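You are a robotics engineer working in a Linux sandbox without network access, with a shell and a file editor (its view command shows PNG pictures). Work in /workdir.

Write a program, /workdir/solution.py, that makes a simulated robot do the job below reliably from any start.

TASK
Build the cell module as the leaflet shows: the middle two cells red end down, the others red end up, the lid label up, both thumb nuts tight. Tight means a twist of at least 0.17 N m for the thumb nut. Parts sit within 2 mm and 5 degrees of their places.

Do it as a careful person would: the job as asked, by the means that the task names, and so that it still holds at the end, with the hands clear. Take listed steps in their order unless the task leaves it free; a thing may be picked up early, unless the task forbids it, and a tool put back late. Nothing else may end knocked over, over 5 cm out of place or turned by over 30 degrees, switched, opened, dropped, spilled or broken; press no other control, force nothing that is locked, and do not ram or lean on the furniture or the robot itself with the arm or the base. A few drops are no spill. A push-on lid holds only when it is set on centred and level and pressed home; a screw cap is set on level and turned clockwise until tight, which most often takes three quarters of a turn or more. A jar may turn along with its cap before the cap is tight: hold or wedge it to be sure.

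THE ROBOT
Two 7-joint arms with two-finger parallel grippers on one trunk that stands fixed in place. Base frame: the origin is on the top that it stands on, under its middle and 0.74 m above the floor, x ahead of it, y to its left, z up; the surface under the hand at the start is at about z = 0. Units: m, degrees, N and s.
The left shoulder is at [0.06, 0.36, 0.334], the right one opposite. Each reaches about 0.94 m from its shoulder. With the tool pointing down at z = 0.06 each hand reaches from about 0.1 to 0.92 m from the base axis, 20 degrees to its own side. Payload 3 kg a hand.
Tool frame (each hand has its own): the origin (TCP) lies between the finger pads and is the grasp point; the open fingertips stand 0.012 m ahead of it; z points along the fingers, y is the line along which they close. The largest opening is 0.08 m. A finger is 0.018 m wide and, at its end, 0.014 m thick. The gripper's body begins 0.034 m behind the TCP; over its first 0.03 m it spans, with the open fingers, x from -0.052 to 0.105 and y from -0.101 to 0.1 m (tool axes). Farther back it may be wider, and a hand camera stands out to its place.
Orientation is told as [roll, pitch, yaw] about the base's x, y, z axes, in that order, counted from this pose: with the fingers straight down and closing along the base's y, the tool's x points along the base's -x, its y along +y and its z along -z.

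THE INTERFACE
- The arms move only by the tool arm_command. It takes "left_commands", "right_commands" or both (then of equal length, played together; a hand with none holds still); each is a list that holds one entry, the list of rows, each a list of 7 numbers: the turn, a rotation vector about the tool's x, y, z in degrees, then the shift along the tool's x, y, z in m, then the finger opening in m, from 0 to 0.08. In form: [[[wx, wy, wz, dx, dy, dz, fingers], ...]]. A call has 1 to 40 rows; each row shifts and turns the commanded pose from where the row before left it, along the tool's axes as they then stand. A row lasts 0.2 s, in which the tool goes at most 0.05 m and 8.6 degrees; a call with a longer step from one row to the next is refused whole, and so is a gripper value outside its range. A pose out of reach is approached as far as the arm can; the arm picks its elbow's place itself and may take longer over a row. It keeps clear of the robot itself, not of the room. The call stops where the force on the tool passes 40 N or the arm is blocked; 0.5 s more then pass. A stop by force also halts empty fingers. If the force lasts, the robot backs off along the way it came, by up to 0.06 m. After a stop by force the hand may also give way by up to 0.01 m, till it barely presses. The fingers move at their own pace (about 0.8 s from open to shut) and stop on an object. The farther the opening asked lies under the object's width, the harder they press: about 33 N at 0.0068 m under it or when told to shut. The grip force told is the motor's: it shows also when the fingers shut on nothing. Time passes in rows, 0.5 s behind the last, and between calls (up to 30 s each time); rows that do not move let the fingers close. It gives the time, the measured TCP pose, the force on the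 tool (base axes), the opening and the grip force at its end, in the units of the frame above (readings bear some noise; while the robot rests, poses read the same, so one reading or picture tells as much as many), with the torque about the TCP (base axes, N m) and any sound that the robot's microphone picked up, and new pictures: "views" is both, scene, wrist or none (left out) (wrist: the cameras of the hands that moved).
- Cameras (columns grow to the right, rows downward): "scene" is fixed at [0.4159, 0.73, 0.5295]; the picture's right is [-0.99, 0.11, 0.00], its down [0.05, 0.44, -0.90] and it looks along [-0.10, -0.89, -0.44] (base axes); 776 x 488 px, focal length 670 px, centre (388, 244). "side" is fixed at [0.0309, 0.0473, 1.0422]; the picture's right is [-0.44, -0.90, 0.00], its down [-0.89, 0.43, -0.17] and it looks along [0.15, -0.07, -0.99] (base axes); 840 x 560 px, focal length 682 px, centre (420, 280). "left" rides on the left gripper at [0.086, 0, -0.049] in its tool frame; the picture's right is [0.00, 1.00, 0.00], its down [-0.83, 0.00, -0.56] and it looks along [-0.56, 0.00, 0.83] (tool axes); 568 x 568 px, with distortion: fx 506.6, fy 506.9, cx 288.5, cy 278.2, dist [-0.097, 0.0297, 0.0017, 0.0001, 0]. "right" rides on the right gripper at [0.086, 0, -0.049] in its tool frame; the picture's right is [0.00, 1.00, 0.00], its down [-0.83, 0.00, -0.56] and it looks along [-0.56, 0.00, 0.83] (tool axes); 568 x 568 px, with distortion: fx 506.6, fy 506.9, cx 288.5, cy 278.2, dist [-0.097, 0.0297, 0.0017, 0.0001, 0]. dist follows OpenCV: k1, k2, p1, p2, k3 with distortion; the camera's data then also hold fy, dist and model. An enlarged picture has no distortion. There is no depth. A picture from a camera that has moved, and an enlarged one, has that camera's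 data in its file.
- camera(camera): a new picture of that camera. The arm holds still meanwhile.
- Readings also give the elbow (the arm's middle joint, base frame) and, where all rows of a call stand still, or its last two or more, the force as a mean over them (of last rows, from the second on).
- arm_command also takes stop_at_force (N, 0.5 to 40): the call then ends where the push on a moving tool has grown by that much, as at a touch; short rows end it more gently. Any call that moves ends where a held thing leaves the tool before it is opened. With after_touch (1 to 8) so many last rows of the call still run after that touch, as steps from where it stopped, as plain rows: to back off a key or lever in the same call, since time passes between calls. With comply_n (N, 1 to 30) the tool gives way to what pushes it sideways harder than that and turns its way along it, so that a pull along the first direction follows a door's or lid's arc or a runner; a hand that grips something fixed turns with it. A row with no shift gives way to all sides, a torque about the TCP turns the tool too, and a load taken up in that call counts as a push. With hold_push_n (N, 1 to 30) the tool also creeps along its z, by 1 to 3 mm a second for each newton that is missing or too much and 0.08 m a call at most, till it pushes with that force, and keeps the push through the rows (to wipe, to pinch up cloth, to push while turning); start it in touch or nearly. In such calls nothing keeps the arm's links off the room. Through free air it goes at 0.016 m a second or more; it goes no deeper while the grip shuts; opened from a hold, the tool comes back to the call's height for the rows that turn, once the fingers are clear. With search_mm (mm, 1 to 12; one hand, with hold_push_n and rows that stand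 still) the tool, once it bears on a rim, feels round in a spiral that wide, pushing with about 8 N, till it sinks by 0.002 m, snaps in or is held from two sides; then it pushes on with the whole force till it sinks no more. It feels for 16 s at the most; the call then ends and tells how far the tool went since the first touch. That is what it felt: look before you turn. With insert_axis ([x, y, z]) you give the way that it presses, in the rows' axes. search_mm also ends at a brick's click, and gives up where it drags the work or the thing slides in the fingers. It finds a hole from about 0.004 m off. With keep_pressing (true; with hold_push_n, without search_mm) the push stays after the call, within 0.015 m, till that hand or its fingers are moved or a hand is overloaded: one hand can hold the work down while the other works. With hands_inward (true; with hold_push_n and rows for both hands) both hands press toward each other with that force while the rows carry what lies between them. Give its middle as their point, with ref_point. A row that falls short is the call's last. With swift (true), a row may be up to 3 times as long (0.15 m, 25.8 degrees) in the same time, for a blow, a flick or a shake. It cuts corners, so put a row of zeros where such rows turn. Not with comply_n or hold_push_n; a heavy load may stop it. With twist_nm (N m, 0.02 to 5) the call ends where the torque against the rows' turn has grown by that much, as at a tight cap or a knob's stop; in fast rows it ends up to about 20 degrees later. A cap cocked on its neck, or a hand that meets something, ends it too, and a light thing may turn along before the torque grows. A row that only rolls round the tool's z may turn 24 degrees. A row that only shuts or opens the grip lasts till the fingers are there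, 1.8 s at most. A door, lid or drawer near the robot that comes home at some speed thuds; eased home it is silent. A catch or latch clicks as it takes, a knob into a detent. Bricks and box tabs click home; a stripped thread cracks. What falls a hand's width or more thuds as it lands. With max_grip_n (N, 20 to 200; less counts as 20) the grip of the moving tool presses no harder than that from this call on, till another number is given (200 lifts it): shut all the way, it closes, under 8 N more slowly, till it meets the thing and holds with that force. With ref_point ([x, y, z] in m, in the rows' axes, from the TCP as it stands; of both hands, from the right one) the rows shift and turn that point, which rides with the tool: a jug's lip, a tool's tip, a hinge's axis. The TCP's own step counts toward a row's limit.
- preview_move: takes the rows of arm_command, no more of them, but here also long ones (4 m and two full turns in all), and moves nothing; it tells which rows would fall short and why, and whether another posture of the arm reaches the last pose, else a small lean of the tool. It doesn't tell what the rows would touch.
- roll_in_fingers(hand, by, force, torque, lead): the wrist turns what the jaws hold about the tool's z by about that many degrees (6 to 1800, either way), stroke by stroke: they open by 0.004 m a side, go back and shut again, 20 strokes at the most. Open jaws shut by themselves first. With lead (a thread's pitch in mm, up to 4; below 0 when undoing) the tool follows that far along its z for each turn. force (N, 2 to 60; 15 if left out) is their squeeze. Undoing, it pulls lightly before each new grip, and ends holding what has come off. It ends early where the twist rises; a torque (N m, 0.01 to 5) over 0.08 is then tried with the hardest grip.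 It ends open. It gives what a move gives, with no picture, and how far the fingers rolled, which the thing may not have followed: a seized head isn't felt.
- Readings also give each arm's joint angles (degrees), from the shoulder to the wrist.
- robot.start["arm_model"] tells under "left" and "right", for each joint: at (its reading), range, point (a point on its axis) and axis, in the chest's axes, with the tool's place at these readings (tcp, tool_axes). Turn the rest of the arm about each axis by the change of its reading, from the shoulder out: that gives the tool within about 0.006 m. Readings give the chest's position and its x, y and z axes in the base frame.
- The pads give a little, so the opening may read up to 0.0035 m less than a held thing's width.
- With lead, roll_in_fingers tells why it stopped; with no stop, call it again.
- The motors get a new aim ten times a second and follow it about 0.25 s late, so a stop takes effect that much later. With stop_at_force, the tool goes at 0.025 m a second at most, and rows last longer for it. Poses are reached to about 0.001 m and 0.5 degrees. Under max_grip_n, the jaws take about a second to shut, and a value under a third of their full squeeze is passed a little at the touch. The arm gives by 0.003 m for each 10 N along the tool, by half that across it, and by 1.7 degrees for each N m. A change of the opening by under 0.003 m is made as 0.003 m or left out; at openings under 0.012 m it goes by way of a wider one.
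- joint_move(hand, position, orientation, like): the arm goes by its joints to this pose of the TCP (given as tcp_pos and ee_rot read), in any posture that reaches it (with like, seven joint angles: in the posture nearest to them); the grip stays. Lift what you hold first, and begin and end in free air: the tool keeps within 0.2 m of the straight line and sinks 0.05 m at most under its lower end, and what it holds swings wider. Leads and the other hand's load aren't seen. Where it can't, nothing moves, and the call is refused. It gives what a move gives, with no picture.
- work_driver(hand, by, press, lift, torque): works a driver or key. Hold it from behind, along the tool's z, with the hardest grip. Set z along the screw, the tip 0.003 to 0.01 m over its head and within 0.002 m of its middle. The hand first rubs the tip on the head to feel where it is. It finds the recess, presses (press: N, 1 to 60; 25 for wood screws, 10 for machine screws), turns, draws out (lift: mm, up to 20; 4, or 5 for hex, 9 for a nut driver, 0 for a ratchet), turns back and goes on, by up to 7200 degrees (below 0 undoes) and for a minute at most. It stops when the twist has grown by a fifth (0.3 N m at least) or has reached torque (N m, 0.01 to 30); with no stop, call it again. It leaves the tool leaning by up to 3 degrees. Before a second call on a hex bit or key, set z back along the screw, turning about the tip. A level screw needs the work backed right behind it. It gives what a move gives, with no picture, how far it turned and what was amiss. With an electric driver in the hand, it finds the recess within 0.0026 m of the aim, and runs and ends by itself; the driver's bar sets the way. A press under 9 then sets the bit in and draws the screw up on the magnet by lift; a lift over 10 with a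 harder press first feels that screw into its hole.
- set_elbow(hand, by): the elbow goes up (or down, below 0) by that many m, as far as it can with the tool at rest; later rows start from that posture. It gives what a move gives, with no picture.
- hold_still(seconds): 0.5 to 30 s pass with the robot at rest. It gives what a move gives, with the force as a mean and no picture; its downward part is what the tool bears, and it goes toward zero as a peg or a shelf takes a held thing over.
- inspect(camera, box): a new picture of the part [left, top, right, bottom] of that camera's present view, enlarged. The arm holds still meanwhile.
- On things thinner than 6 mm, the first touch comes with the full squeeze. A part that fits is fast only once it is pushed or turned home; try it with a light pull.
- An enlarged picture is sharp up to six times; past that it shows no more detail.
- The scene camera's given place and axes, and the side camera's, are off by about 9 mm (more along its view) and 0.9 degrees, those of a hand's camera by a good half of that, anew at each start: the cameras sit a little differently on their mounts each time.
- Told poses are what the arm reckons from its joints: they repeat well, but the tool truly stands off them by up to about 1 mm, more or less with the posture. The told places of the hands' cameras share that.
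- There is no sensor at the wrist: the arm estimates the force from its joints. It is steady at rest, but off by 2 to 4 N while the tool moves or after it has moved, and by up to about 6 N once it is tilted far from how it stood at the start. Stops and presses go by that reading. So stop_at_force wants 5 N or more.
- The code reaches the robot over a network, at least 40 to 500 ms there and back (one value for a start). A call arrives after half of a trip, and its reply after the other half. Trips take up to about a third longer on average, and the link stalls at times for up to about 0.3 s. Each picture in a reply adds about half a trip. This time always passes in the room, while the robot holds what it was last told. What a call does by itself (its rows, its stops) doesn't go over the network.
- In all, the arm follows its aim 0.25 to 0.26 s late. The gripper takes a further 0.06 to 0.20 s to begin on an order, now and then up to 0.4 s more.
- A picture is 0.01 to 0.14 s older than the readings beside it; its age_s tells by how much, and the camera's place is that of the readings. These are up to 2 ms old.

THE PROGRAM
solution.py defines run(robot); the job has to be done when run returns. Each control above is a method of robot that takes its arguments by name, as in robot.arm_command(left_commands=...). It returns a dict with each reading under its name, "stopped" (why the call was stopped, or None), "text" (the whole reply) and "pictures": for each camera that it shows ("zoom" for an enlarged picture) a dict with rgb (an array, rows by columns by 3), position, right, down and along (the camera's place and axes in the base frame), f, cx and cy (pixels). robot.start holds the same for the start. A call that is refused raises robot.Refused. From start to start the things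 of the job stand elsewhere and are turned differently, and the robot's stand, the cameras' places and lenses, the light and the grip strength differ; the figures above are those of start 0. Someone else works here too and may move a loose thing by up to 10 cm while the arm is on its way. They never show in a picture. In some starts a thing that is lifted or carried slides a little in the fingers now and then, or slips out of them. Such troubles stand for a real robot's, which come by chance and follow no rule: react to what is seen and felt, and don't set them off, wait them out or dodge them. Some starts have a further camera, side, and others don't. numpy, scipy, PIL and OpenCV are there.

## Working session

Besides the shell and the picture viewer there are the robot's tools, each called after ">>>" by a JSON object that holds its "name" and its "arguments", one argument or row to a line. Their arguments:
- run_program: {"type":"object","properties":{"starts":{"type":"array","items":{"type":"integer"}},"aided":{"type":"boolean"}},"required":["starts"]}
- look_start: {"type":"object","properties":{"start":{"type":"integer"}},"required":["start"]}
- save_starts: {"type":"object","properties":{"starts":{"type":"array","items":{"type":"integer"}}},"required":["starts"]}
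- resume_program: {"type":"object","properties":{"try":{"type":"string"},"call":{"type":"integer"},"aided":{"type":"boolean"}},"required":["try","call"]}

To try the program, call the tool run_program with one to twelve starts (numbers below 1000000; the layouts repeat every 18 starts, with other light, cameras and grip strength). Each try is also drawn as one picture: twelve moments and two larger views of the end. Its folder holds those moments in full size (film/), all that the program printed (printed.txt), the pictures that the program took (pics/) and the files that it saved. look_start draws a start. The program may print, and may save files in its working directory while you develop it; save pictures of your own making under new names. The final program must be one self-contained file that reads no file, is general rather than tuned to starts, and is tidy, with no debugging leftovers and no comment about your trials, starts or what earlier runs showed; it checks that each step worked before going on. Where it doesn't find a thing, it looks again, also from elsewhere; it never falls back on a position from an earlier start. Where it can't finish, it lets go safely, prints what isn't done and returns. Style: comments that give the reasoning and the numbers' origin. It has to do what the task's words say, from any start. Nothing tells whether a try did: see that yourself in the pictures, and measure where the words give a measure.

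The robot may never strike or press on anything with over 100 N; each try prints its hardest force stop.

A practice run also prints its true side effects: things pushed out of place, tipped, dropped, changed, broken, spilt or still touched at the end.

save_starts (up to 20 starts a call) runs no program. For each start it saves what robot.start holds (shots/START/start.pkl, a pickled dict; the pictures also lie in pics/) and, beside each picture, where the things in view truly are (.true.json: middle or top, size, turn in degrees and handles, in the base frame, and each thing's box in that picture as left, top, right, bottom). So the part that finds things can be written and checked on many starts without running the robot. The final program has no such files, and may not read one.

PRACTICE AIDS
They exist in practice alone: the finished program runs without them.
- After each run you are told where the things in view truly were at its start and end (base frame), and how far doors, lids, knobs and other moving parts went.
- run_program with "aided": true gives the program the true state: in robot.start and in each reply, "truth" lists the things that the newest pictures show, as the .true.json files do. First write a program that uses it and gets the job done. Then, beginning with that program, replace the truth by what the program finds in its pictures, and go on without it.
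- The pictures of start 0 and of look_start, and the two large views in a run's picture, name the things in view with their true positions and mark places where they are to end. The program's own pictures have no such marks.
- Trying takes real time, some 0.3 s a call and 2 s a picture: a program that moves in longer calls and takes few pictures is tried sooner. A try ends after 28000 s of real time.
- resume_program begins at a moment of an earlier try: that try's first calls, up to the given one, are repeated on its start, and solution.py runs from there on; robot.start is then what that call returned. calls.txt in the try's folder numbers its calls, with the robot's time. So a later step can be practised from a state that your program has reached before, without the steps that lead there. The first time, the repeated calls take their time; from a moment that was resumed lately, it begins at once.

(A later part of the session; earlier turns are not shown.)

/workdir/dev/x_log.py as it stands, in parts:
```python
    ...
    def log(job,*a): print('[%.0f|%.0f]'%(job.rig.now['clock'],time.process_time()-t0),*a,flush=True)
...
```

>>> {"name": "run_program", "arguments": {
  "starts": [3,0,1,7,12,15],
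  "aided": true
}}

```text
start 3: the program ran to its end; ended at 717 s after 347 calls; force stops 0; side effects: none; picture: runs/012_start3/film.png
truly, at the start (base frame, m): cell case middle [0.285, -0.055, 0.051], turned -91.0 degrees; battery cell middle [0.101, 0.123, 0.035], turned 79.0 degrees; battery cell middle [0.308, 0.225, 0.041], turned -97.0 degrees; battery cell middle [0.364, 0.269, 0.041], turned -97.0 degrees; battery cell middle [0.302, 0.176, 0.041], turned -97.0 degrees; battery cell middle [0.358, 0.219, 0.041], turned -97.0 degrees; battery cell middle [0.437, 0.116, 0.035], turned 167.0 degrees; contact plate middle [0.21, -0.252, 0.004], turned 65.0 degrees; module lid middle [0.358, -0.243, 0.006], turned 76.0 degrees; thumb nut middle [0.279, 0.093, 0.007], turned -135.0 degrees; thumb nut middle [0.429, 0.012, 0.007], turned 61.0 degrees; leaflet middle [0.59, -0.085, 0.133], turned -89.0 degrees; cell block middle [0.333, 0.222, 0.012], turned -97.0 degrees
truly, at the end (base frame, m): cell case middle [0.285, -0.055, 0.051], turned -91.0 degrees; battery cell middle [0.297, -0.08, 0.039], turned -73.0 degrees; battery cell middle [0.298, -0.031, 0.039], turned 111.0 degrees; battery cell middle [0.298, -0.055, 0.039], turned -113.0 degrees; battery cell middle [0.273, -0.055, 0.039], turned -145.0 degrees; battery cell middle [0.273, -0.08, 0.039], turned -171.0 degrees; battery cell middle [0.273, -0.03, 0.039], turned 166.0 degrees; contact plate middle [0.286, -0.055, 0.078], turned 89.0 degrees; module lid middle [0.286, -0.054, 0.088], turned 89.0 degrees; thumb nut middle [0.285, -0.104, 0.105], turned 36.0 degrees; thumb nut middle [0.429, 0.012, 0.007], turned 61.0 degrees; leaflet middle [0.59, -0.085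, 0.133], turned -89.0 degrees; cell block middle [0.333, 0.222, 0.012], turned -97.0 degrees
CRASH ^^^^^^^^^^^^^^^^^^^^^^^^^^^^^^^^^^^^^^^^^^^^^^^
           ~~~~~~~~~~~~^^
Refused: row 1 steps farther than a row can; nothing moved

start 0: the program ran to its end; ended at 507 s after 303 calls; force stops 0; side effects: bm cell0 is still touched; picture: runs/012_start0/film.png
truly, at the start (base frame, m): cell case middle [0.132, -0.04, 0.051], turned 8.0 degrees; battery cell middle [0.066, 0.198, 0.035], turned 142.0 degrees; battery cell middle [0.206, 0.134, 0.041], turned -79.0 degrees; battery cell middle [0.245, 0.192, 0.041], turned -79.0 degrees; battery cell middle [0.215, 0.084, 0.041], turned -79.0 degrees; battery cell middle [0.255, 0.143, 0.041], turned -79.0 degrees; battery cell middle [0.256, -0.024, 0.035], turned 134.0 degrees; contact plate middle [0.136, -0.18, 0.004], turned -8.0 degrees; module lid middle [0.259, -0.279, 0.006], turned -173.0 degrees; thumb nut middle [0.301, -0.192, 0.007], turned -126.0 degrees; thumb nut middle [0.328, -0.05, 0.007], turned -87.0 degrees; leaflet middle [0.546, -0.005, 0.133], turned -99.0 degrees; cell block middle [0.23, 0.138, 0.012], turned -79.0 degrees
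truly, at the end (base frame, m): cell case middle [0.131, -0.04, 0.051], turned 8.0 degrees; battery cell middle [0.066, 0.198, 0.16], turned 143.0 degrees; battery cell middle [0.157, -0.049, 0.039], turned -146.0 degrees; battery cell middle [0.129, -0.028, 0.039], turned -49.0 degrees; battery cell middle [0.132, -0.052, 0.039], turned -55.0 degrees; battery cell middle [0.104, -0.031, 0.039], turned -101.0 degrees; battery cell middle [0.108, -0.056, 0.039], turned 83.0 degrees; contact plate middle [0.136, -0.18, 0.004], turned -8.0 degrees; module lid middle [0.259, -0.279, 0.006], turned -173.0 degrees; thumb nut middle [0.301, -0.192, 0.007], turned -126.0 degrees; thumb nut middle [0.328, -0.05, 0.007], turned -87.0 degrees; cell block middle [0.23, 0.138, 0.012], turned -79.0 degrees
Giving up: cell 6 failed again and again.
Giving up: clearing the hands failed again and again.
Not done: cell 6, the plate, the lid, nut 1, nut 2.

start 1: the program ran to its end; ended at 305 s after 231 calls; force stops 0; side effects: bm cell1 is still touched; picture: runs/012_start1/film.png
truly, at the start (base frame, m): cell case middle [0.233, 0.019, 0.051], turned 60.0 degrees; battery cell middle [0.179, 0.401, 0.035], turned 109.0 degrees; battery cell middle [0.149, 0.227, 0.041], turned -91.0 degrees; battery cell middle [0.201, 0.276, 0.041], turned -91.0 degrees; battery cell middle [0.148, 0.177, 0.041], turned -91.0 degrees; battery cell middle [0.199, 0.226, 0.041], turned -91.0 degrees; battery cell middle [0.318, 0.165, 0.035], turned 133.0 degrees; contact plate middle [0.127, -0.189, 0.004], turned 92.0 degrees; module lid middle [0.266, -0.123, 0.006], turned -72.0 degrees; thumb nut middle [0.357, 0.102, 0.007], turned 99.0 degrees; thumb nut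 middle [0.391, 0.018, 0.007], turned 173.0 degrees; leaflet middle [0.558, 0.021, 0.133], turned -95.0 degrees
truly, at the end (base frame, m): cell case middle [0.233, 0.02, 0.051], turned 60.0 degrees; battery cell middle [0.179, 0.401, 0.035], turned 109.0 degrees; battery cell middle [0.149, 0.227, 0.16], turned -92.0 degrees; battery cell middle [0.222, 0.026, 0.039], turned -92.0 degrees; battery cell middle [0.243, 0.014, 0.039], turned -107.0 degrees; battery cell middle [0.199, 0.226, 0.041], turned -91.0 degrees; battery cell middle [0.318, 0.165, 0.035], turned 133.0 degrees; contact plate middle [0.127, -0.189, 0.004], turned 92.0 degrees; module lid middle [0.266, -0.123, 0.006], turned -72.0 degrees; thumb nut middle [0.357, 0.102, 0.007], turned 99.0 degrees; thumb nut middle [0.391, 0.018, 0.007], turned 173.0 degrees; cell block middle [0.174, 0.227, 0.012], turned -91.0 degrees
Giving up: cell 3 failed again and again.
Giving up: clearing the hands failed again and again.
Not done: cell 3, cell 4, cell 5, cell 6, the plate, the lid, nut 1, nut 2.

start 7: the program ran to its end; ended at 439 s after 216 calls; force stops 0; side effects: bm plate is still touched; picture: runs/012_start7/film.png
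truly, at the start (base frame, m): cell case middle [0.185, -0.081, 0.051], turned -38.0 degrees; battery cell middle [0.098, 0.019, 0.035], turned -82.0 degrees; battery cell middle [0.287, 0.032, 0.041], turned -89.0 degrees; battery cell middle [0.336, 0.083, 0.041], turned -89.0 degrees; battery cell middle [0.288, -0.018, 0.041], turned -89.0 degrees; battery cell middle [0.337, 0.033, 0.041], turned -89.0 degrees; battery cell middle [0.331, -0.087, 0.035], turned -69.0 degrees; contact plate middle [0.163, -0.219, 0.004], turned -23.0 degrees; module lid middle [0.227, -0.378, 0.006], turned 105.0 degrees; thumb nut middle [0.281, -0.092, 0.007], turned 82.0 degrees; thumb nut middle [0.343, -0.152, 0.007], turned 108.0 degrees; leaflet middle [0.559, -0.225, 0.133], turned -83.0 degrees; cell block middle [0.312, 0.033, 0.012], turned -89.0 degrees
truly, at the end (base frame, m): cell case middle [0.184, -0.081, 0.051], turned -38.0 degrees; battery cell middle [0.211, -0.087, 0.039], turned -120.0 degrees; battery cell middle [0.196, -0.106, 0.039], turned -67.0 degrees; battery cell middle [0.177, -0.091, 0.039], turned 8.0 degrees; battery cell middle [0.192, -0.072, 0.039], turned -91.0 degrees; battery cell middle [0.173, -0.056, 0.039], turned -96.0 degrees; battery cell middle [0.157, -0.076, 0.039], turned -93.0 degrees; contact plate middle [0.312, -0.251, 0.16], turned -30.0 degrees; module lid middle [0.227, -0.378, 0.006], turned 105.0 degrees; thumb nut middle [0.281, -0.092, 0.007], turned 82.0 degrees; thumb nut middle [0.343, -0.152, 0.007], turned 108.0 degrees; leaflet middle [0.559, -0.225, 0.133], turned -83.0 degrees; cell block middle [0.312, 0.033, 0.012], turned -88.0 degrees
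Giving up: there is no place to put the plate down.
Giving up: there is no place to put the plate down.
Not done: the plate, the lid, nut 1, nut 2.

start 12: the program ran to its end; ended at 473 s after 244 calls; force stops 0; side effects: none; picture: runs/012_start12/film.png
truly, at the start (base frame, m): cell case middle [0.1, 0.119, 0.051], turned 11.0 degrees; battery cell middle [0.119, 0.26, 0.035], turned 8.0 degrees; battery cell middle [0.243, 0.172, 0.041], turned -88.0 degrees; battery cell middle [0.291, 0.224, 0.041], turned -88.0 degrees; battery cell middle [0.245, 0.122, 0.041], turned -88.0 degrees; battery cell middle [0.293, 0.174, 0.041], turned -88.0 degrees; battery cell middle [0.401, 0.112, 0.035], turned -79.0 degrees; contact plate middle [0.183, -0.183, 0.004], turned -93.0 degrees; module lid middle [0.326, -0.216, 0.006], turned -103.0 degrees; thumb nut middle [0.268, 0.066, 0.007], turned 179.0 degrees; thumb nut middle [0.394, 0.023, 0.007], turned -71.0 degrees; leaflet middle [0.546, -0.013, 0.133], turned -86.0 degrees; cell block middle [0.268, 0.173, 0.012], turned -88.0 degrees
truly, at the end (base frame, m): cell case middle [0.09, 0.54, 0.027], turned 70.0 degrees; battery cell middle [0.119, 0.26, 0.035], turned 8.0 degrees; battery cell middle [0.243, 0.172, 0.041], turned -88.0 degrees; battery cell middle [0.291, 0.224, 0.041], turned -88.0 degrees; battery cell middle [0.245, 0.122, 0.041], turned -88.0 degrees; battery cell middle [0.293, 0.174, 0.041], turned -88.0 degrees; battery cell middle [0.401, 0.112, 0.035], turned -79.0 degrees; contact plate middle [0.183, -0.183, 0.004], turned -93.0 degrees; module lid middle [0.326, -0.216, 0.006], turned -103.0 degrees; thumb nut middle [0.268, 0.066, 0.007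], turned 179.0 degrees; thumb nut middle [0.394, 0.023, 0.007], turned -71.0 degrees
Giving up: no case was found.
Not done: cell 1, cell 2, cell 3, cell 4, cell 5, cell 6, the plate, the lid, nut 1, nut 2.

start 15: the program ran to its end; ended at 513 s after 267 calls; force stops 0; side effects: none; picture: runs/012_start15/film.png
truly, at the start (base frame, m): cell case middle [0.121, 0.099, 0.051], turned 83.0 degrees; battery cell middle [0.26, 0.306, 0.01], turned -166.0 degrees; battery cell middle [0.262, 0.18, 0.041], turned -91.0 degrees; battery cell middle [0.313, 0.229, 0.041], turned -91.0 degrees; battery cell middle [0.261, 0.13, 0.041], turned -91.0 degrees; battery cell middle [0.312, 0.179, 0.041], turned -91.0 degrees; battery cell middle [0.402, 0.049, 0.035], turned 111.0 degrees; contact plate middle [0.262, -0.034, 0.004], turned -80.0 degrees; module lid middle [0.26, -0.19, 0.006], turned -121.0 degrees; thumb nut middle [0.319, 0.071, 0.007], turned 78.0 degrees; thumb nut middle [0.347, -0.103, 0.007], turned -49.0 degrees; leaflet middle [0.542, 0.061, 0.133], turned -89.0 degrees; cell block middle [0.287, 0.18, 0.012], turned -91.0 degrees
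truly, at the end (base frame, m): cell case middle [0.361, -0.279, 0.051], turned -120.0 degrees; battery cell middle [0.26, 0.306, 0.01], turned -166.0 degrees; battery cell middle [0.262, 0.18, 0.041], turned -91.0 degrees; battery cell middle [0.313, 0.229, 0.041], turned -91.0 degrees; battery cell middle [0.261, 0.13, 0.041], turned -91.0 degrees; battery cell middle [0.312, 0.179, 0.041], turned -91.0 degrees; battery cell middle [0.402, 0.049, 0.035], turned 111.0 degrees; contact plate middle [0.262, -0.034, 0.004], turned -80.0 degrees; module lid middle [0.26, -0.19, 0.006], turned -121.0 degrees; thumb nut middle [0.319, 0.071, 0.007], turned 78.0 degrees; thumb nut middle [0.347, -0.103, 0.007], turned -49.0 degrees
Giving up: no case was found.
Not done: cell 1, cell 2, cell 3, cell 4, cell 5, cell 6, the plate, the lid, nut 1, nut 2.
```

```bash
cd /workdir; cat > dev/lg.sh <<'EOF'
#!/bin/bash
# brief log
grep -v -E "   (load|case|held|lower True)" runs/$1/log.txt | cut -c1-${2:-190} | uniq -c | sed 's/^ *1 //; s/^ *//'
EOF
chmod +x dev/lg.sh; for k in 3 12 15; do echo == $k; dev/lg.sh 012_start$k | grep -v '^ *\(File\|~\|\^\)' | head -42; done
```

```text
== 3
2       path right 4
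path left 4
[146|50] survey ['right', 'left'] block(332,222) case(285,-54) cellD(302,174) cellD(363,268) cellU(101,124) cellU(308,225) cellU(357,219) cellU(436,116) lid(358,-242) nut(279,93) nut(428,12)
[146|50] PICK cellD (363.3,267.8,41.0) right yaw 60 lean 0 q[65, 35, -1, -90, 0, 125, 49] hold (0.0,0.0,28.0) #18
[229|55]   sits cell 1 True [0.79 0.91 0.47] #21
[229|56] PICK cellD (302.3,174.5,41.0) right yaw -135 lean 0 q[61, 17, 5, -119, -2, 136, -113] hold (0.0,0.0,28.0) #22
[270|61]   sits cell 2 True [0.72 0.85 0.52] #25
[270|61] PICK cellU (103.8,124.2,35.0) right yaw -120 lean 0 q[37, 4, 48, -139, -4, 142, -107] hold (0.0,-0.0,28.0) #26
[316|65]   sits cell 3 True [0.87 0.96 0.67] #29
[316|66] PICK cellU (357.4,218.7,41.1) right yaw -150 lean 0 q[60, 27, 3, -103, -2, 130, -101] hold (-0.0,-0.0,28.0) #30
2 cell 4: the case or the cell has shifted; trying again
[382|73]   sits cell 4 True [0.86 0.58 0.24] #36
[382|74] PICK cellU (309.3,224.5,41.0) right yaw -120 lean 0 q[67, 24, 0, -107, 0, 132, -128] hold (0.0,-0.0,28.0) #37
2 cell 5: the case or the cell has shifted; trying again
["stopped in row 4 (right hand): the force on the tool changed by as much as was asked; the commanded pose now
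cell 5: the cell met something above its seat; trying again
["stopped in row 4 (right hand): the force on the tool changed by as much as was asked; the commanded pose now
cell 5: the cell met something above its seat; trying again
["stopped in row 4 (right hand): the force on the tool changed by as much as was asked; the commanded pose now
cell 5: the cell met something above its seat; trying again
[492|83]   sits cell 5 True [0.79 0.96 0.52] #46
[492|84] PICK cellU (438.1,112.6,34.9) right yaw -135 lean 0 q[49, 20, 2, -114, -1, 134, -128] hold (0.0,0.0,28.0) #47
[532|87]   sits cell 6 True [0.77 0.68 0.47] #50
[532|87] PICK plate (208.6,-252.6,-0.1) left yaw -116 lean 0 q[-59, 30, -18, -109, 13, 137, 76] hold (-0.0,0.0,13.5) #51
["stopped in row 2 (left hand): the force on the tool changed by as much as was asked; the commanded pose now 
[580|88]   sits the plate True [0.66 0.94 0.22] #54
[580|88] PICK lid (356.5,-244.2,-0.4) left yaw -104 lean 0 q[-63, 35, -1, -98, 1, 133, 85] hold (-0.0,0.0,13.5) #55
[621|91]   sits the lid True [0.58 0.97 0.23] #58
[621|91] PICK nut (278.7,94.0,-0.1) right yaw 135 lean 0 q[65, 11, -1, -137, 0, 148, -26] hold (0.0,0.0,13.5) #59
[663|93]   stroke 270/270 sum 0 z 112.1 Fz 6.1 Tz 0.06 -0.06
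[676|96]   sits nut 1 True [0.58 0.89 0.19] #62
[676|96] TIGHTEN nut 1 case 88.9
[699|98]   stroke 270/270 sum 270 z 111.0 Fz 0.8 Tz 0.06 -0.31
['stopped in row 3 (left hand): the torque grew by the amount asked; the commanded pose is now the measured on
[707|98]   stroke 36/270 sum 540 z 111.6 Fz 1.2 Tz -0.33 +0.16
[714|98]   stroke 45/45 sum 576 z 111.9 Fz 11.9 Tz -0.04 +0.02
CRASH ^^^^^^^^^^^^^^^^^^^^^^^^^^^^^^^^^^^^^^^^^^^^^^^
Refused: row 1 steps farther than a row can; nothing moved

Traceback (most recent call last):
== 12
2       path right 4
path left 4
33       left a move was refused: it found no way there; nothing moved [-42, -20, 0, -35, -3, 90, 46] [0, -30, 0, -100, 0, 70, 45]
[134|45] survey ['left'] block(268,173) case(101,119) cellD(246,122) cellD(292,223) cellU(119,260) cellU(244,172) cellU(293,174) cellU(401,113) lid(326,-213) nut(269,66) nut(394,24) plate(18
[134|46] PICK case (100.6,118.7,-0.1) left yaw -79 lean 20 q[-90, -29, 0, -167, -4, 118, 37] hold (-25.3,49.0,69.5) #15
6       path left 4
the case: the case is not in the fingers; trying again
['heard: thud']
path left 4
Giving up: no case was found.
Not done: cell 1, cell 2, cell 3, cell 4, cell 5, cell 6, the plate, the lid, nut 1, nut 2.
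[473|123] end 52
== 15
path right 4
path left 4
33       left a move was refused: it found no way there; nothing moved [-24, -30, 0, -100, 0, 70, 45] [0, -30, 0, -100, 0, 70, 45]
[132|52] survey ['left'] block(287,178) case(120,99) cellD(261,129) cellD(314,228) cellL(261,306) cellU(262,179) cellU(312,179) cellU(401,49) lid(259,-187) nut(320,70) nut(347,-101) plate(26
[132|54] PICK case (120.4,98.8,-0.1) left yaw -8 lean 0 q[-55, -32, -30, -169, -23, 138, -11] hold (0.0,49.0,74.0) #15
2       path left 4
2       left a move was refused: it found no way there; nothing moved [-7, -10, 9, -143, 2, 133, 196] [49, -59, 40, -171, 37, 114, 190]
path left 4
3       path left 5
2       path left 4
2       path left 5
3       path left 4
Giving up: no case was found.
[487|151] SET_DOWN (385.5,-237.6,74.0) left yaw -150 lean -0 q[-60, 31, -2, -95, 1, 126, 133] #42
["stopped in row 6 (left hand): the force on the tool changed by as much as was asked; the commanded pose now 
Not done: cell 1, cell 2, cell 3, cell 4, cell 5, cell 6, the plate, the lid, nut 1, nut 2.
[513|153] end 44
```

```bash
cd /workdir && for k in 0 1 7; do echo == $k; dev/lg.sh 012_start$k | head -32; done
```

```text
== 0
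path right 4
path left 4
[158|69] survey ['right', 'left'] block(230,138) case(132,-40) cellD(216,84) cellD(246,191) cellU(206,133) cellU(255,143) cellU(256,-24) cellU(67,198) lid(259,-279) nut(300,-190) nut(329,-50
[158|70] PICK cellD (215.9,84.1,41.0) left yaw 120 lean 0 q[-77, -28, 20, -169, 15, 142, 214] hold (0.0,0.0,28.0) #18
[232|79]   sits cell 1 True [0.4  0.91 1.07] #21
[232|79] PICK cellD (245.3,192.7,41.0) right yaw 75 lean 0 q[66, 17, 6, -119, -2, 136, 43] hold (0.0,-0.0,28.0) #22
[286|87]   sits cell 2 True [0.62 0.92 0.8 ] #25
[286|87] PICK cellU (256.2,-24.3,35.0) right yaw -120 lean 0 q[64, -13, -5, -157, -2, 145, -134] hold (0.0,0.0,28.0) #26
[327|90]   sits cell 3 True [0.59 0.88 0.32] #29
[327|91] PICK cellU (254.1,142.6,41.1) right yaw -135 lean 0 q[79, 10, -10, -129, 3, 139, -113] hold (0.0,0.0,28.0) #30
["stopped in row 2 (right hand): the force on the tool changed by as much as was asked; the commanded pose now
[360|93]   lower False dz 15.8 [-0.1, 0.7, -0.3]
[373|95]   sits cell 4 True [0.81 0.96 0.35] #34
[373|95] PICK cellU (206.0,133.4,41.0) right yaw -105 lean 0 q[77, 7, -4, -134, 1, 140, -137] hold (0.0,0.0,28.0) #35
[414|101]   sits cell 5 True [0.76 0.97 0.51] #38
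[414|101] PICK cellU (66.6,198.0,35.0) right yaw 90 lean 0 CANDLE q[82, 13, 7, -125, -2, 138, 46] hold (0.0,0.0,28.0) #39
3       left a move was refused: it found no way there; nothing moved [-90, -20, 0, -34, 1, 90, 45] [0, -30, 0, -100, 0, 70, 45]
cell 6: no free way was found; trying again
3       left a move was refused: it found no way there; nothing moved [-90, -20, 0, -34, 1, 90, 45] [0, -30, 0, -100, 0, 70, 45]
cell 6: no free way was found; trying again
3       left a move was refused: it found no way there; nothing moved [-90, -20, 0, -34, 1, 90, 45] [0, -30, 0, -100, 0, 70, 45]
cell 6: no free way was found; trying again
3       left a move was refused: it found no way there; nothing moved [-90, -20, 0, -34, 1, 90, 45] [0, -30, 0, -100, 0, 70, 45]
cell 6: no free way was found; trying again
3       left a move was refused: it found no way there; nothing moved [-90, -20, 0, -34, 1, 90, 45] [0, -30, 0, -100, 0, 70, 45]
cell 6: no free way was found; trying again
3       left a move was refused: it found no way there; nothing moved [-90, -20, 0, -34, 1, 90, 45] [0, -30, 0, -100, 0, 70, 45]
cell 6: no free way was found; trying again
3       left a move was refused: it found no way there; nothing moved [-90, -20, 0, -34, 1, 90, 45] [0, -30, 0, -100, 0, 70, 45]
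cell 6: no free way was found; trying again
[458|104] SET_DOWN (320.0,260.0,63.0) right yaw 60 lean -0 q[68, 30, -1, -98, 0, 128, 52] #40
3       left a move was refused: it found no way there; nothing moved [-90, -20, 0, -34, 1, 90, 45] [0, -30, 0, -100, 0, 70, 45]
== 1
path right 4
2       path left 4
[124|45] survey ['right', 'left'] block(174,227) case(232,20) cellD(147,179) cellD(200,277) cellU(148,228) cellU(177,403) cellU(199,227) cellU(317,166) lid(266,-122) nut(356,103) nut(390,18)
[124|46] PICK cellD (147.1,178.7,41.0) right yaw 90 lean 0 q[75, 11, 6, -127, -2, 139, 37] hold (0.0,0.0,28.0) #18
[198|51]   sits cell 1 True [0.69 0.94 0.8 ] #21
[198|51] PICK cellD (201.7,276.1,40.9) right yaw 150 lean 0 q[37, 37, 47, -102, -32, 124, -8] hold (-0.0,0.0,28.0) #22
[242|57]   sits cell 2 True [0.56 0.75 0.73] #25
[242|57] PICK cellU (150.1,226.8,41.0) right yaw 120 lean 0 CANDLE q[79, 18, 2, -117, -1, 135, 7] hold (-0.0,0.0,28.0) #26
3       left a move was refused: it found no way there; nothing moved [-24, -30, -1, -100, 0, 70, 45] [0, -30, 0, -100, 0, 70, 45]
cell 3: no free way was found; trying again
3       left a move was refused: it found no way there; nothing moved [-24, -30, -1, -100, 0, 70, 45] [0, -30, 0, -100, 0, 70, 45]
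cell 3: no free way was found; trying again
3       left a move was refused: it found no way there; nothing moved [-24, -30, -1, -100, 0, 70, 45] [0, -30, 0, -100, 0, 70, 45]
cell 3: no free way was found; trying again
3       left a move was refused: it found no way there; nothing moved [-24, -30, -1, -100, 0, 70, 45] [0, -30, 0, -100, 0, 70, 45]
cell 3: no free way was found; trying again
3       left a move was refused: it found no way there; nothing moved [-24, -30, -1, -100, 0, 70, 45] [0, -30, 0, -100, 0, 70, 45]
cell 3: no free way was found; trying again
3       left a move was refused: it found no way there; nothing moved [-24, -30, -1, -100, 0, 70, 45] [0, -30, 0, -100, 0, 70, 45]
cell 3: no free way was found; trying again
3       left a move was refused: it found no way there; nothing moved [-24, -30, -1, -100, 0, 70, 45] [0, -30, 0, -100, 0, 70, 45]
cell 3: no free way was found; trying again
3       left a move was refused: it found no way there; nothing moved [-24, -30, -1, -100, 0, 70, 45] [0, -30, 0, -100, 0, 70, 45]
cell 3: no free way was found; trying again
[274|61] SET_DOWN (320.0,250.0,63.0) right yaw 105 lean 0 q[67, 29, 0, -100, 0, 129, 7] #27
3       left a move was refused: it found no way there; nothing moved [-24, -30, -1, -100, 0, 70, 45] [0, -30, 0, -100, 0, 70, 45]
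cell 3: no free way was found; trying again
[277|63] SET_DOWN (320.0,250.0,63.0) right yaw 75 lean 0 q[67, 29, 0, -100, 0, 129, 37] #27
3       left a move was refused: it found no way there; nothing moved [-24, -30, -1, -100, 0, 70, 45] [0, -30, 0, -100, 0, 70, 45]
cell 3: no free way was found; trying again
[281|65] SET_DOWN (320.0,250.0,63.0) right yaw 135 lean 0 q[67, 29, 0, -100, 0, 129, -23] #27
3       left a move was refused: it found no way there; nothing moved [-24, -30, -1, -100, 0, 70, 45] [0, -30, 0, -100, 0, 70, 45]
== 7
[130|63] survey ['right', 'left'] block(312,32) case(185,-82) cellD(288,-19) cellD(336,83) cellU(286,31) cellU(331,-87) cellU(337,32) cellU(99,17) lid(228,-379) nut(281,-92) nut(344,-153) pl
[130|64] PICK cellD (288.3,-18.8,41.0) left yaw 120 lean 0 q[-60, -4, 1, -148, 0, 144, 226] hold (0.0,0.0,28.0) #18
[202|74]   sits cell 1 True [0.6  0.86 0.45] #21
[202|74] PICK cellD (335.8,83.5,40.9) left yaw 135 lean 0 q[-41, -12, -4, -157, -1, 145, 226] hold (-0.0,0.0,28.0) #22
[247|84]   sits cell 2 True [0.8  0.68 0.32] #25
[247|85] PICK cellU (98.7,17.4,35.0) left yaw 180 lean -10 q[34, 56, -104, -160, 55, 122, 106] hold (4.9,0.0,27.6) #26
path left 4
[291|90]   sits cell 3 True [0.75 0.89 0.81] #29
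[291|91] PICK cellU (287.6,31.4,41.0) left yaw 165 lean 0 q[-58, -11, 3, -155, 1, 145, 184] hold (0.0,-0.0,28.0) #30
[332|96]   sits cell 4 True [0.73 0.79 0.82] #33
[332|97] PICK cellU (337.2,32.8,41.1) left yaw 150 lean 0 q[-52, -6, 2, -150, 0, 144, 205] hold (0.0,0.0,28.0) #34
[368|100]   sits cell 5 True [0.72 0.78 0.54] #37
[368|101] PICK cellU (331.2,-87.4,34.9) left yaw 135 lean 0 q[-57, 8, -1, -132, 0, 140, 211] hold (0.0,0.0,28.0) #38
[403|104]   sits cell 6 True [0.85 0.78 0.52] #41
[403|105] PICK plate (163.7,-219.8,0.0) left yaw 157 lean -10 q[-56, 30, -19, -107, 2, 130, 172] hold (-44.7,0.0,23.0) #42
[422|106] SET_DOWN (351.6,-274.0,14.9) left yaw 150 lean -10 q[-56, 44, -10, -81, 2, 116, 190] #43
it fell short
the plate: a move was stopped: it fell short; trying again
2 Giving up: there is no place to put the plate down.
Not done: the plate, the lid, nut 1, nut 2.
[439|117] end 44
```

```bash
cd /workdir && awk '/#30$/,/#46$/' runs/012_start3/log.txt | cut -c1-130; echo; awk '/#30$/,/#34$/' runs/012_start0/log.txt | cut -c1-130; echo; tail -8 runs/012_start7/log.txt | cut -c1-150; grep -E "load|lower|case \(" runs/012_start3/log.txt | tail -16 | cut -c1-120
```

```text
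[316|66] PICK cellU (357.4,218.7,41.1) right yaw -150 lean 0 q[60, 27, 3, -103, -2, 130, -101] hold (-0.0,-0.0,28.0) #30
[335|66]   held w 0.0205 43.3
[340|67]   load (0.5,0.1,29.0) tilt 1.1 sup 0.52  err(0.5,-1.4,0.8) tilt 0 #31
[340|68]   case (285.2,-55.5) 88.2  err(0.2,-0.5,0.1) tilt 0 dyaw -0.8
[348|68]   load (5.0,0.1,25.2) tilt 10.3 sup 0.64  err(3.3,-5.2,5.0) tilt 1 #32
[348|69]   case (285.3,-55.7) 88.2  err(0.3,-0.7,0.3) tilt 0 dyaw -0.8
cell 4: the case or the cell has shifted; trying again
[355|69]   load (1.0,0.2,29.6) tilt -0.7 sup 0.61  err(1.5,-1.8,0.4) tilt 10 #33
[355|70]   case (285.0,-55.6) 88.2  err(0.0,-0.6,-0.0) tilt 0 dyaw -0.8
cell 4: the case or the cell has shifted; trying again
[362|70]   load (1.0,0.2,29.6) tilt -0.7 sup 0.79  err(0.5,-1.4,0.8) tilt 1 #34
[362|71]   case (285.0,-55.5) 88.2  err(0.0,-0.5,0.1) tilt 0 dyaw -0.8
[370|71]   load (1.0,0.2,29.6) tilt -0.7 sup 0.65  err(1.0,-1.8,0.5) tilt 1 #35
[370|71]   case (285.2,-55.9) 88.2  err(0.2,-0.9,0.3) tilt 0 dyaw -0.8
[374|71]   lower True dz -1.0 [0.3, -1.9, 1.1]
[382|73]   case (285.7,-55.5) 88.1  err(0.7,-0.5,0.1) tilt 0 dyaw -0.9
[382|73]   sits cell 4 True [0.86 0.58 0.24] #36
[382|74] PICK cellU (309.3,224.5,41.0) right yaw -120 lean 0 q[67, 24, 0, -107, 0, 132, -128] hold (0.0,-0.0,28.0) #37
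[400|74]   held w 0.0205 43.2
[406|75]   load (0.0,-0.0,28.0) tilt -0.0 sup 0.44  err(0.0,-0.8,0.5) tilt 1 #38
[406|76]   case (284.4,-54.9) 88.2  err(-0.6,0.1,0.1) tilt 0 dyaw -0.8
[415|77]   load (6.6,-0.0,23.4) tilt 13.6 sup 0.50  err(-0.1,-7.6,4.8) tilt 1 #39
[415|77]   case (284.5,-55.0) 88.2  err(-0.5,0.0,0.3) tilt 0 dyaw -0.8
cell 5: the case or the cell has shifted; trying again
[426|78]   load (1.8,0.0,24.8) tilt 2.0 sup 0.61  err(2.2,2.6,3.2) tilt 14 #40
[426|78]   case (285.9,-55.1) 88.2  err(0.9,-0.1,0.2) tilt 0 dyaw -0.8
cell 5: the case or the cell has shifted; trying again
[435|79]   load (3.4,0.0,20.8) tilt 5.5 sup 0.56  err(-0.1,-4.4,6.9) tilt 2 #41
[435|79]   case (284.3,-55.2) 88.2  err(-0.7,-0.2,0.2) tilt 0 dyaw -0.8
      ["stopped in row 4 (right hand): the force on the tool changed by as much as was asked; the commanded pose now
cell 5: the cell met something above its seat; trying again
[448|80]   load (3.4,0.0,20.8) tilt 5.5 sup 0.69  err(-0.3,-5.0,6.6) tilt 5 #42
[448|80]   case (284.4,-55.1) 88.2  err(-0.6,-0.1,0.2) tilt 0 dyaw -0.8
      ["stopped in row 4 (right hand): the force on the tool changed by as much as was asked; the commanded pose now
cell 5: the cell met something above its seat; trying again
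[461|80]   load (3.4,0.0,20.8) tilt 5.5 sup 0.69  err(0.2,-4.8,7.3) tilt 5 #43
[461|81]   case (284.5,-54.9) 88.1  err(-0.5,0.1,0.2) tilt 0 dyaw -0.9
      ["stopped in row 4 (right hand): the force on the tool changed by as much as was asked; the commanded pose now
cell 5: the cell met something above its seat; trying again
[472|81]   load (1.7,0.2,27.1) tilt -0.8 sup 0.76  err(-0.4,-2.5,1.0) tilt 5 #44
[472|82]   case (284.4,-55.2) 88.2  err(-0.5,-0.1,0.3) tilt 0 dyaw -0.8
[480|82]   load (1.7,0.2,27.1) tilt -0.8 sup 0.81  err(-0.7,-2.5,1.3) tilt 1 #45
[480|82]   case (284.3,-55.0) 88.2  err(-0.7,-0.0,0.5) tilt 0 dyaw -0.8
[484|82]   lower True dz -1.1 [-0.9, -1.9, 1.7]
[492|83]   case (285.1,-55.2) 88.3  err(0.1,-1.2,-0.1) tilt 0 dyaw -0.7
[492|83]   sits cell 5 True [0.79 0.96 0.52] #46

[327|91] PICK cellU (254.1,142.6,41.1) right yaw -135 lean 0 q[79, 10, -10, -129, 3, 139, -113] hold (0.0,0.0,28.0) #30
[345|92]   held w 0.0205 32.4
[348|92]   load (0.0,0.0,28.0) tilt -0.0 sup 0.59  err(0.7,-0.1,-0.2) tilt 1 #31
[348|92]   case (131.7,-40.7) 7.7  err(-0.3,-0.7,0.4) tilt 0 dyaw -0.3
[356|92]   load (0.4,0.1,27.7) tilt 0.8 sup 0.70  err(0.7,0.2,-0.1) tilt 1 #32
[356|93]   case (131.6,-40.6) 7.7  err(-0.4,-0.6,0.7) tilt 0 dyaw -0.3
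      ["stopped in row 2 (right hand): the force on the tool changed by as much as was asked; the commanded pose now
[360|93]   lower False dz 15.8 [-0.1, 0.7, -0.3]
[362|93]   load (0.4,0.1,27.7) tilt 0.8 sup 0.60  err(1.6,-0.5,0.8) tilt 0 #33
[362|93]   case (131.5,-40.8) 7.7  err(0.5,-0.8,0.8) tilt 0 dyaw -0.3
[366|93]   lower True dz -1.0 [1.3, 2.4, 2.6]
[373|95]   case (131.0,-40.7) 7.8  err(0.0,-0.7,0.8) tilt 0 dyaw -0.2
[373|95]   sits cell 4 True [0.81 0.96 0.35] #34

[422|106] SET_DOWN (351.6,-274.0,14.9) left yaw 150 lean -10 q[-56, 44, -10, -81, 2, 116, 190] #43
[426|107]   load (-25.3,0.0,53.7) tilt 39.1 sup 0.61  err(10.0,-6.6,-30.8) tilt 3 dyaw 0.1 #43
      it fell short
the plate: a move was stopped: it fell short; trying again
Giving up: there is no place to put the plate down.
Giving up: there is no place to put the plate down.
Not done: the plate, the lid, nut 1, nut 2.
[439|117] end 44
[567|88]   case (284.7,-54.0) 89.2  err(-0.3,0.0,0.4) tilt 0 dyaw 0.2
[572|88]   lower True dz 0.3 [0.5, 0.2, 1.8]
[580|88]   case (284.8,-53.7) 89.1  err(-0.2,0.3,0.3) tilt 0 dyaw 0.1
[603|89]   load (0.5,-0.2,19.0) tilt -2.1 sup 0.44  err(-0.1,-0.9,-0.3) tilt 1 dyaw -0.0 #56
[603|89]   case (284.7,-54.2) 89.2  err(-0.3,-0.2,0.4) tilt 0 dyaw 0.2
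[608|90]   load (0.5,-0.2,19.0) tilt -2.1 sup 0.46  err(-0.3,-0.9,-0.3) tilt 1 dyaw -0.1 #57
[608|90]   case (284.6,-54.1) 89.2  err(-0.4,-0.1,0.4) tilt 0 dyaw 0.2
[613|90]   lower True dz 0.6 [-0.6, 0.8, 3.1]
[621|91]   case (284.9,-53.9) 89.2  err(-0.1,0.1,0.6) tilt 0 dyaw 0.2
[650|92]   load (0.0,0.0,13.5) tilt -0.0 sup 0.35  err(0.4,-0.6,-0.4) tilt 0 #60
[650|93]   case (285.5,-55.4) 88.4  err(0.5,-1.4,0.0) tilt 0 dyaw -0.6
[656|93]   load (-0.7,0.2,13.6) tilt -2.7 sup 0.41  err(-0.3,-0.9,-0.3) tilt 0 #61
[656|93]   case (285.4,-55.2) 88.3  err(0.4,-1.2,0.2) tilt 0 dyaw -0.7
[660|93]   lower True dz 0.1 [0.6, -1.9, 4.5]
[676|96]   case (284.8,-53.7) 88.9  err(-0.2,1.3,0.3) tilt 0 dyaw -0.1
[690|98]   case (285.2,-54.3) 89.3  err(0.2,0.7,0.8) tilt 0 dyaw 0.3
```

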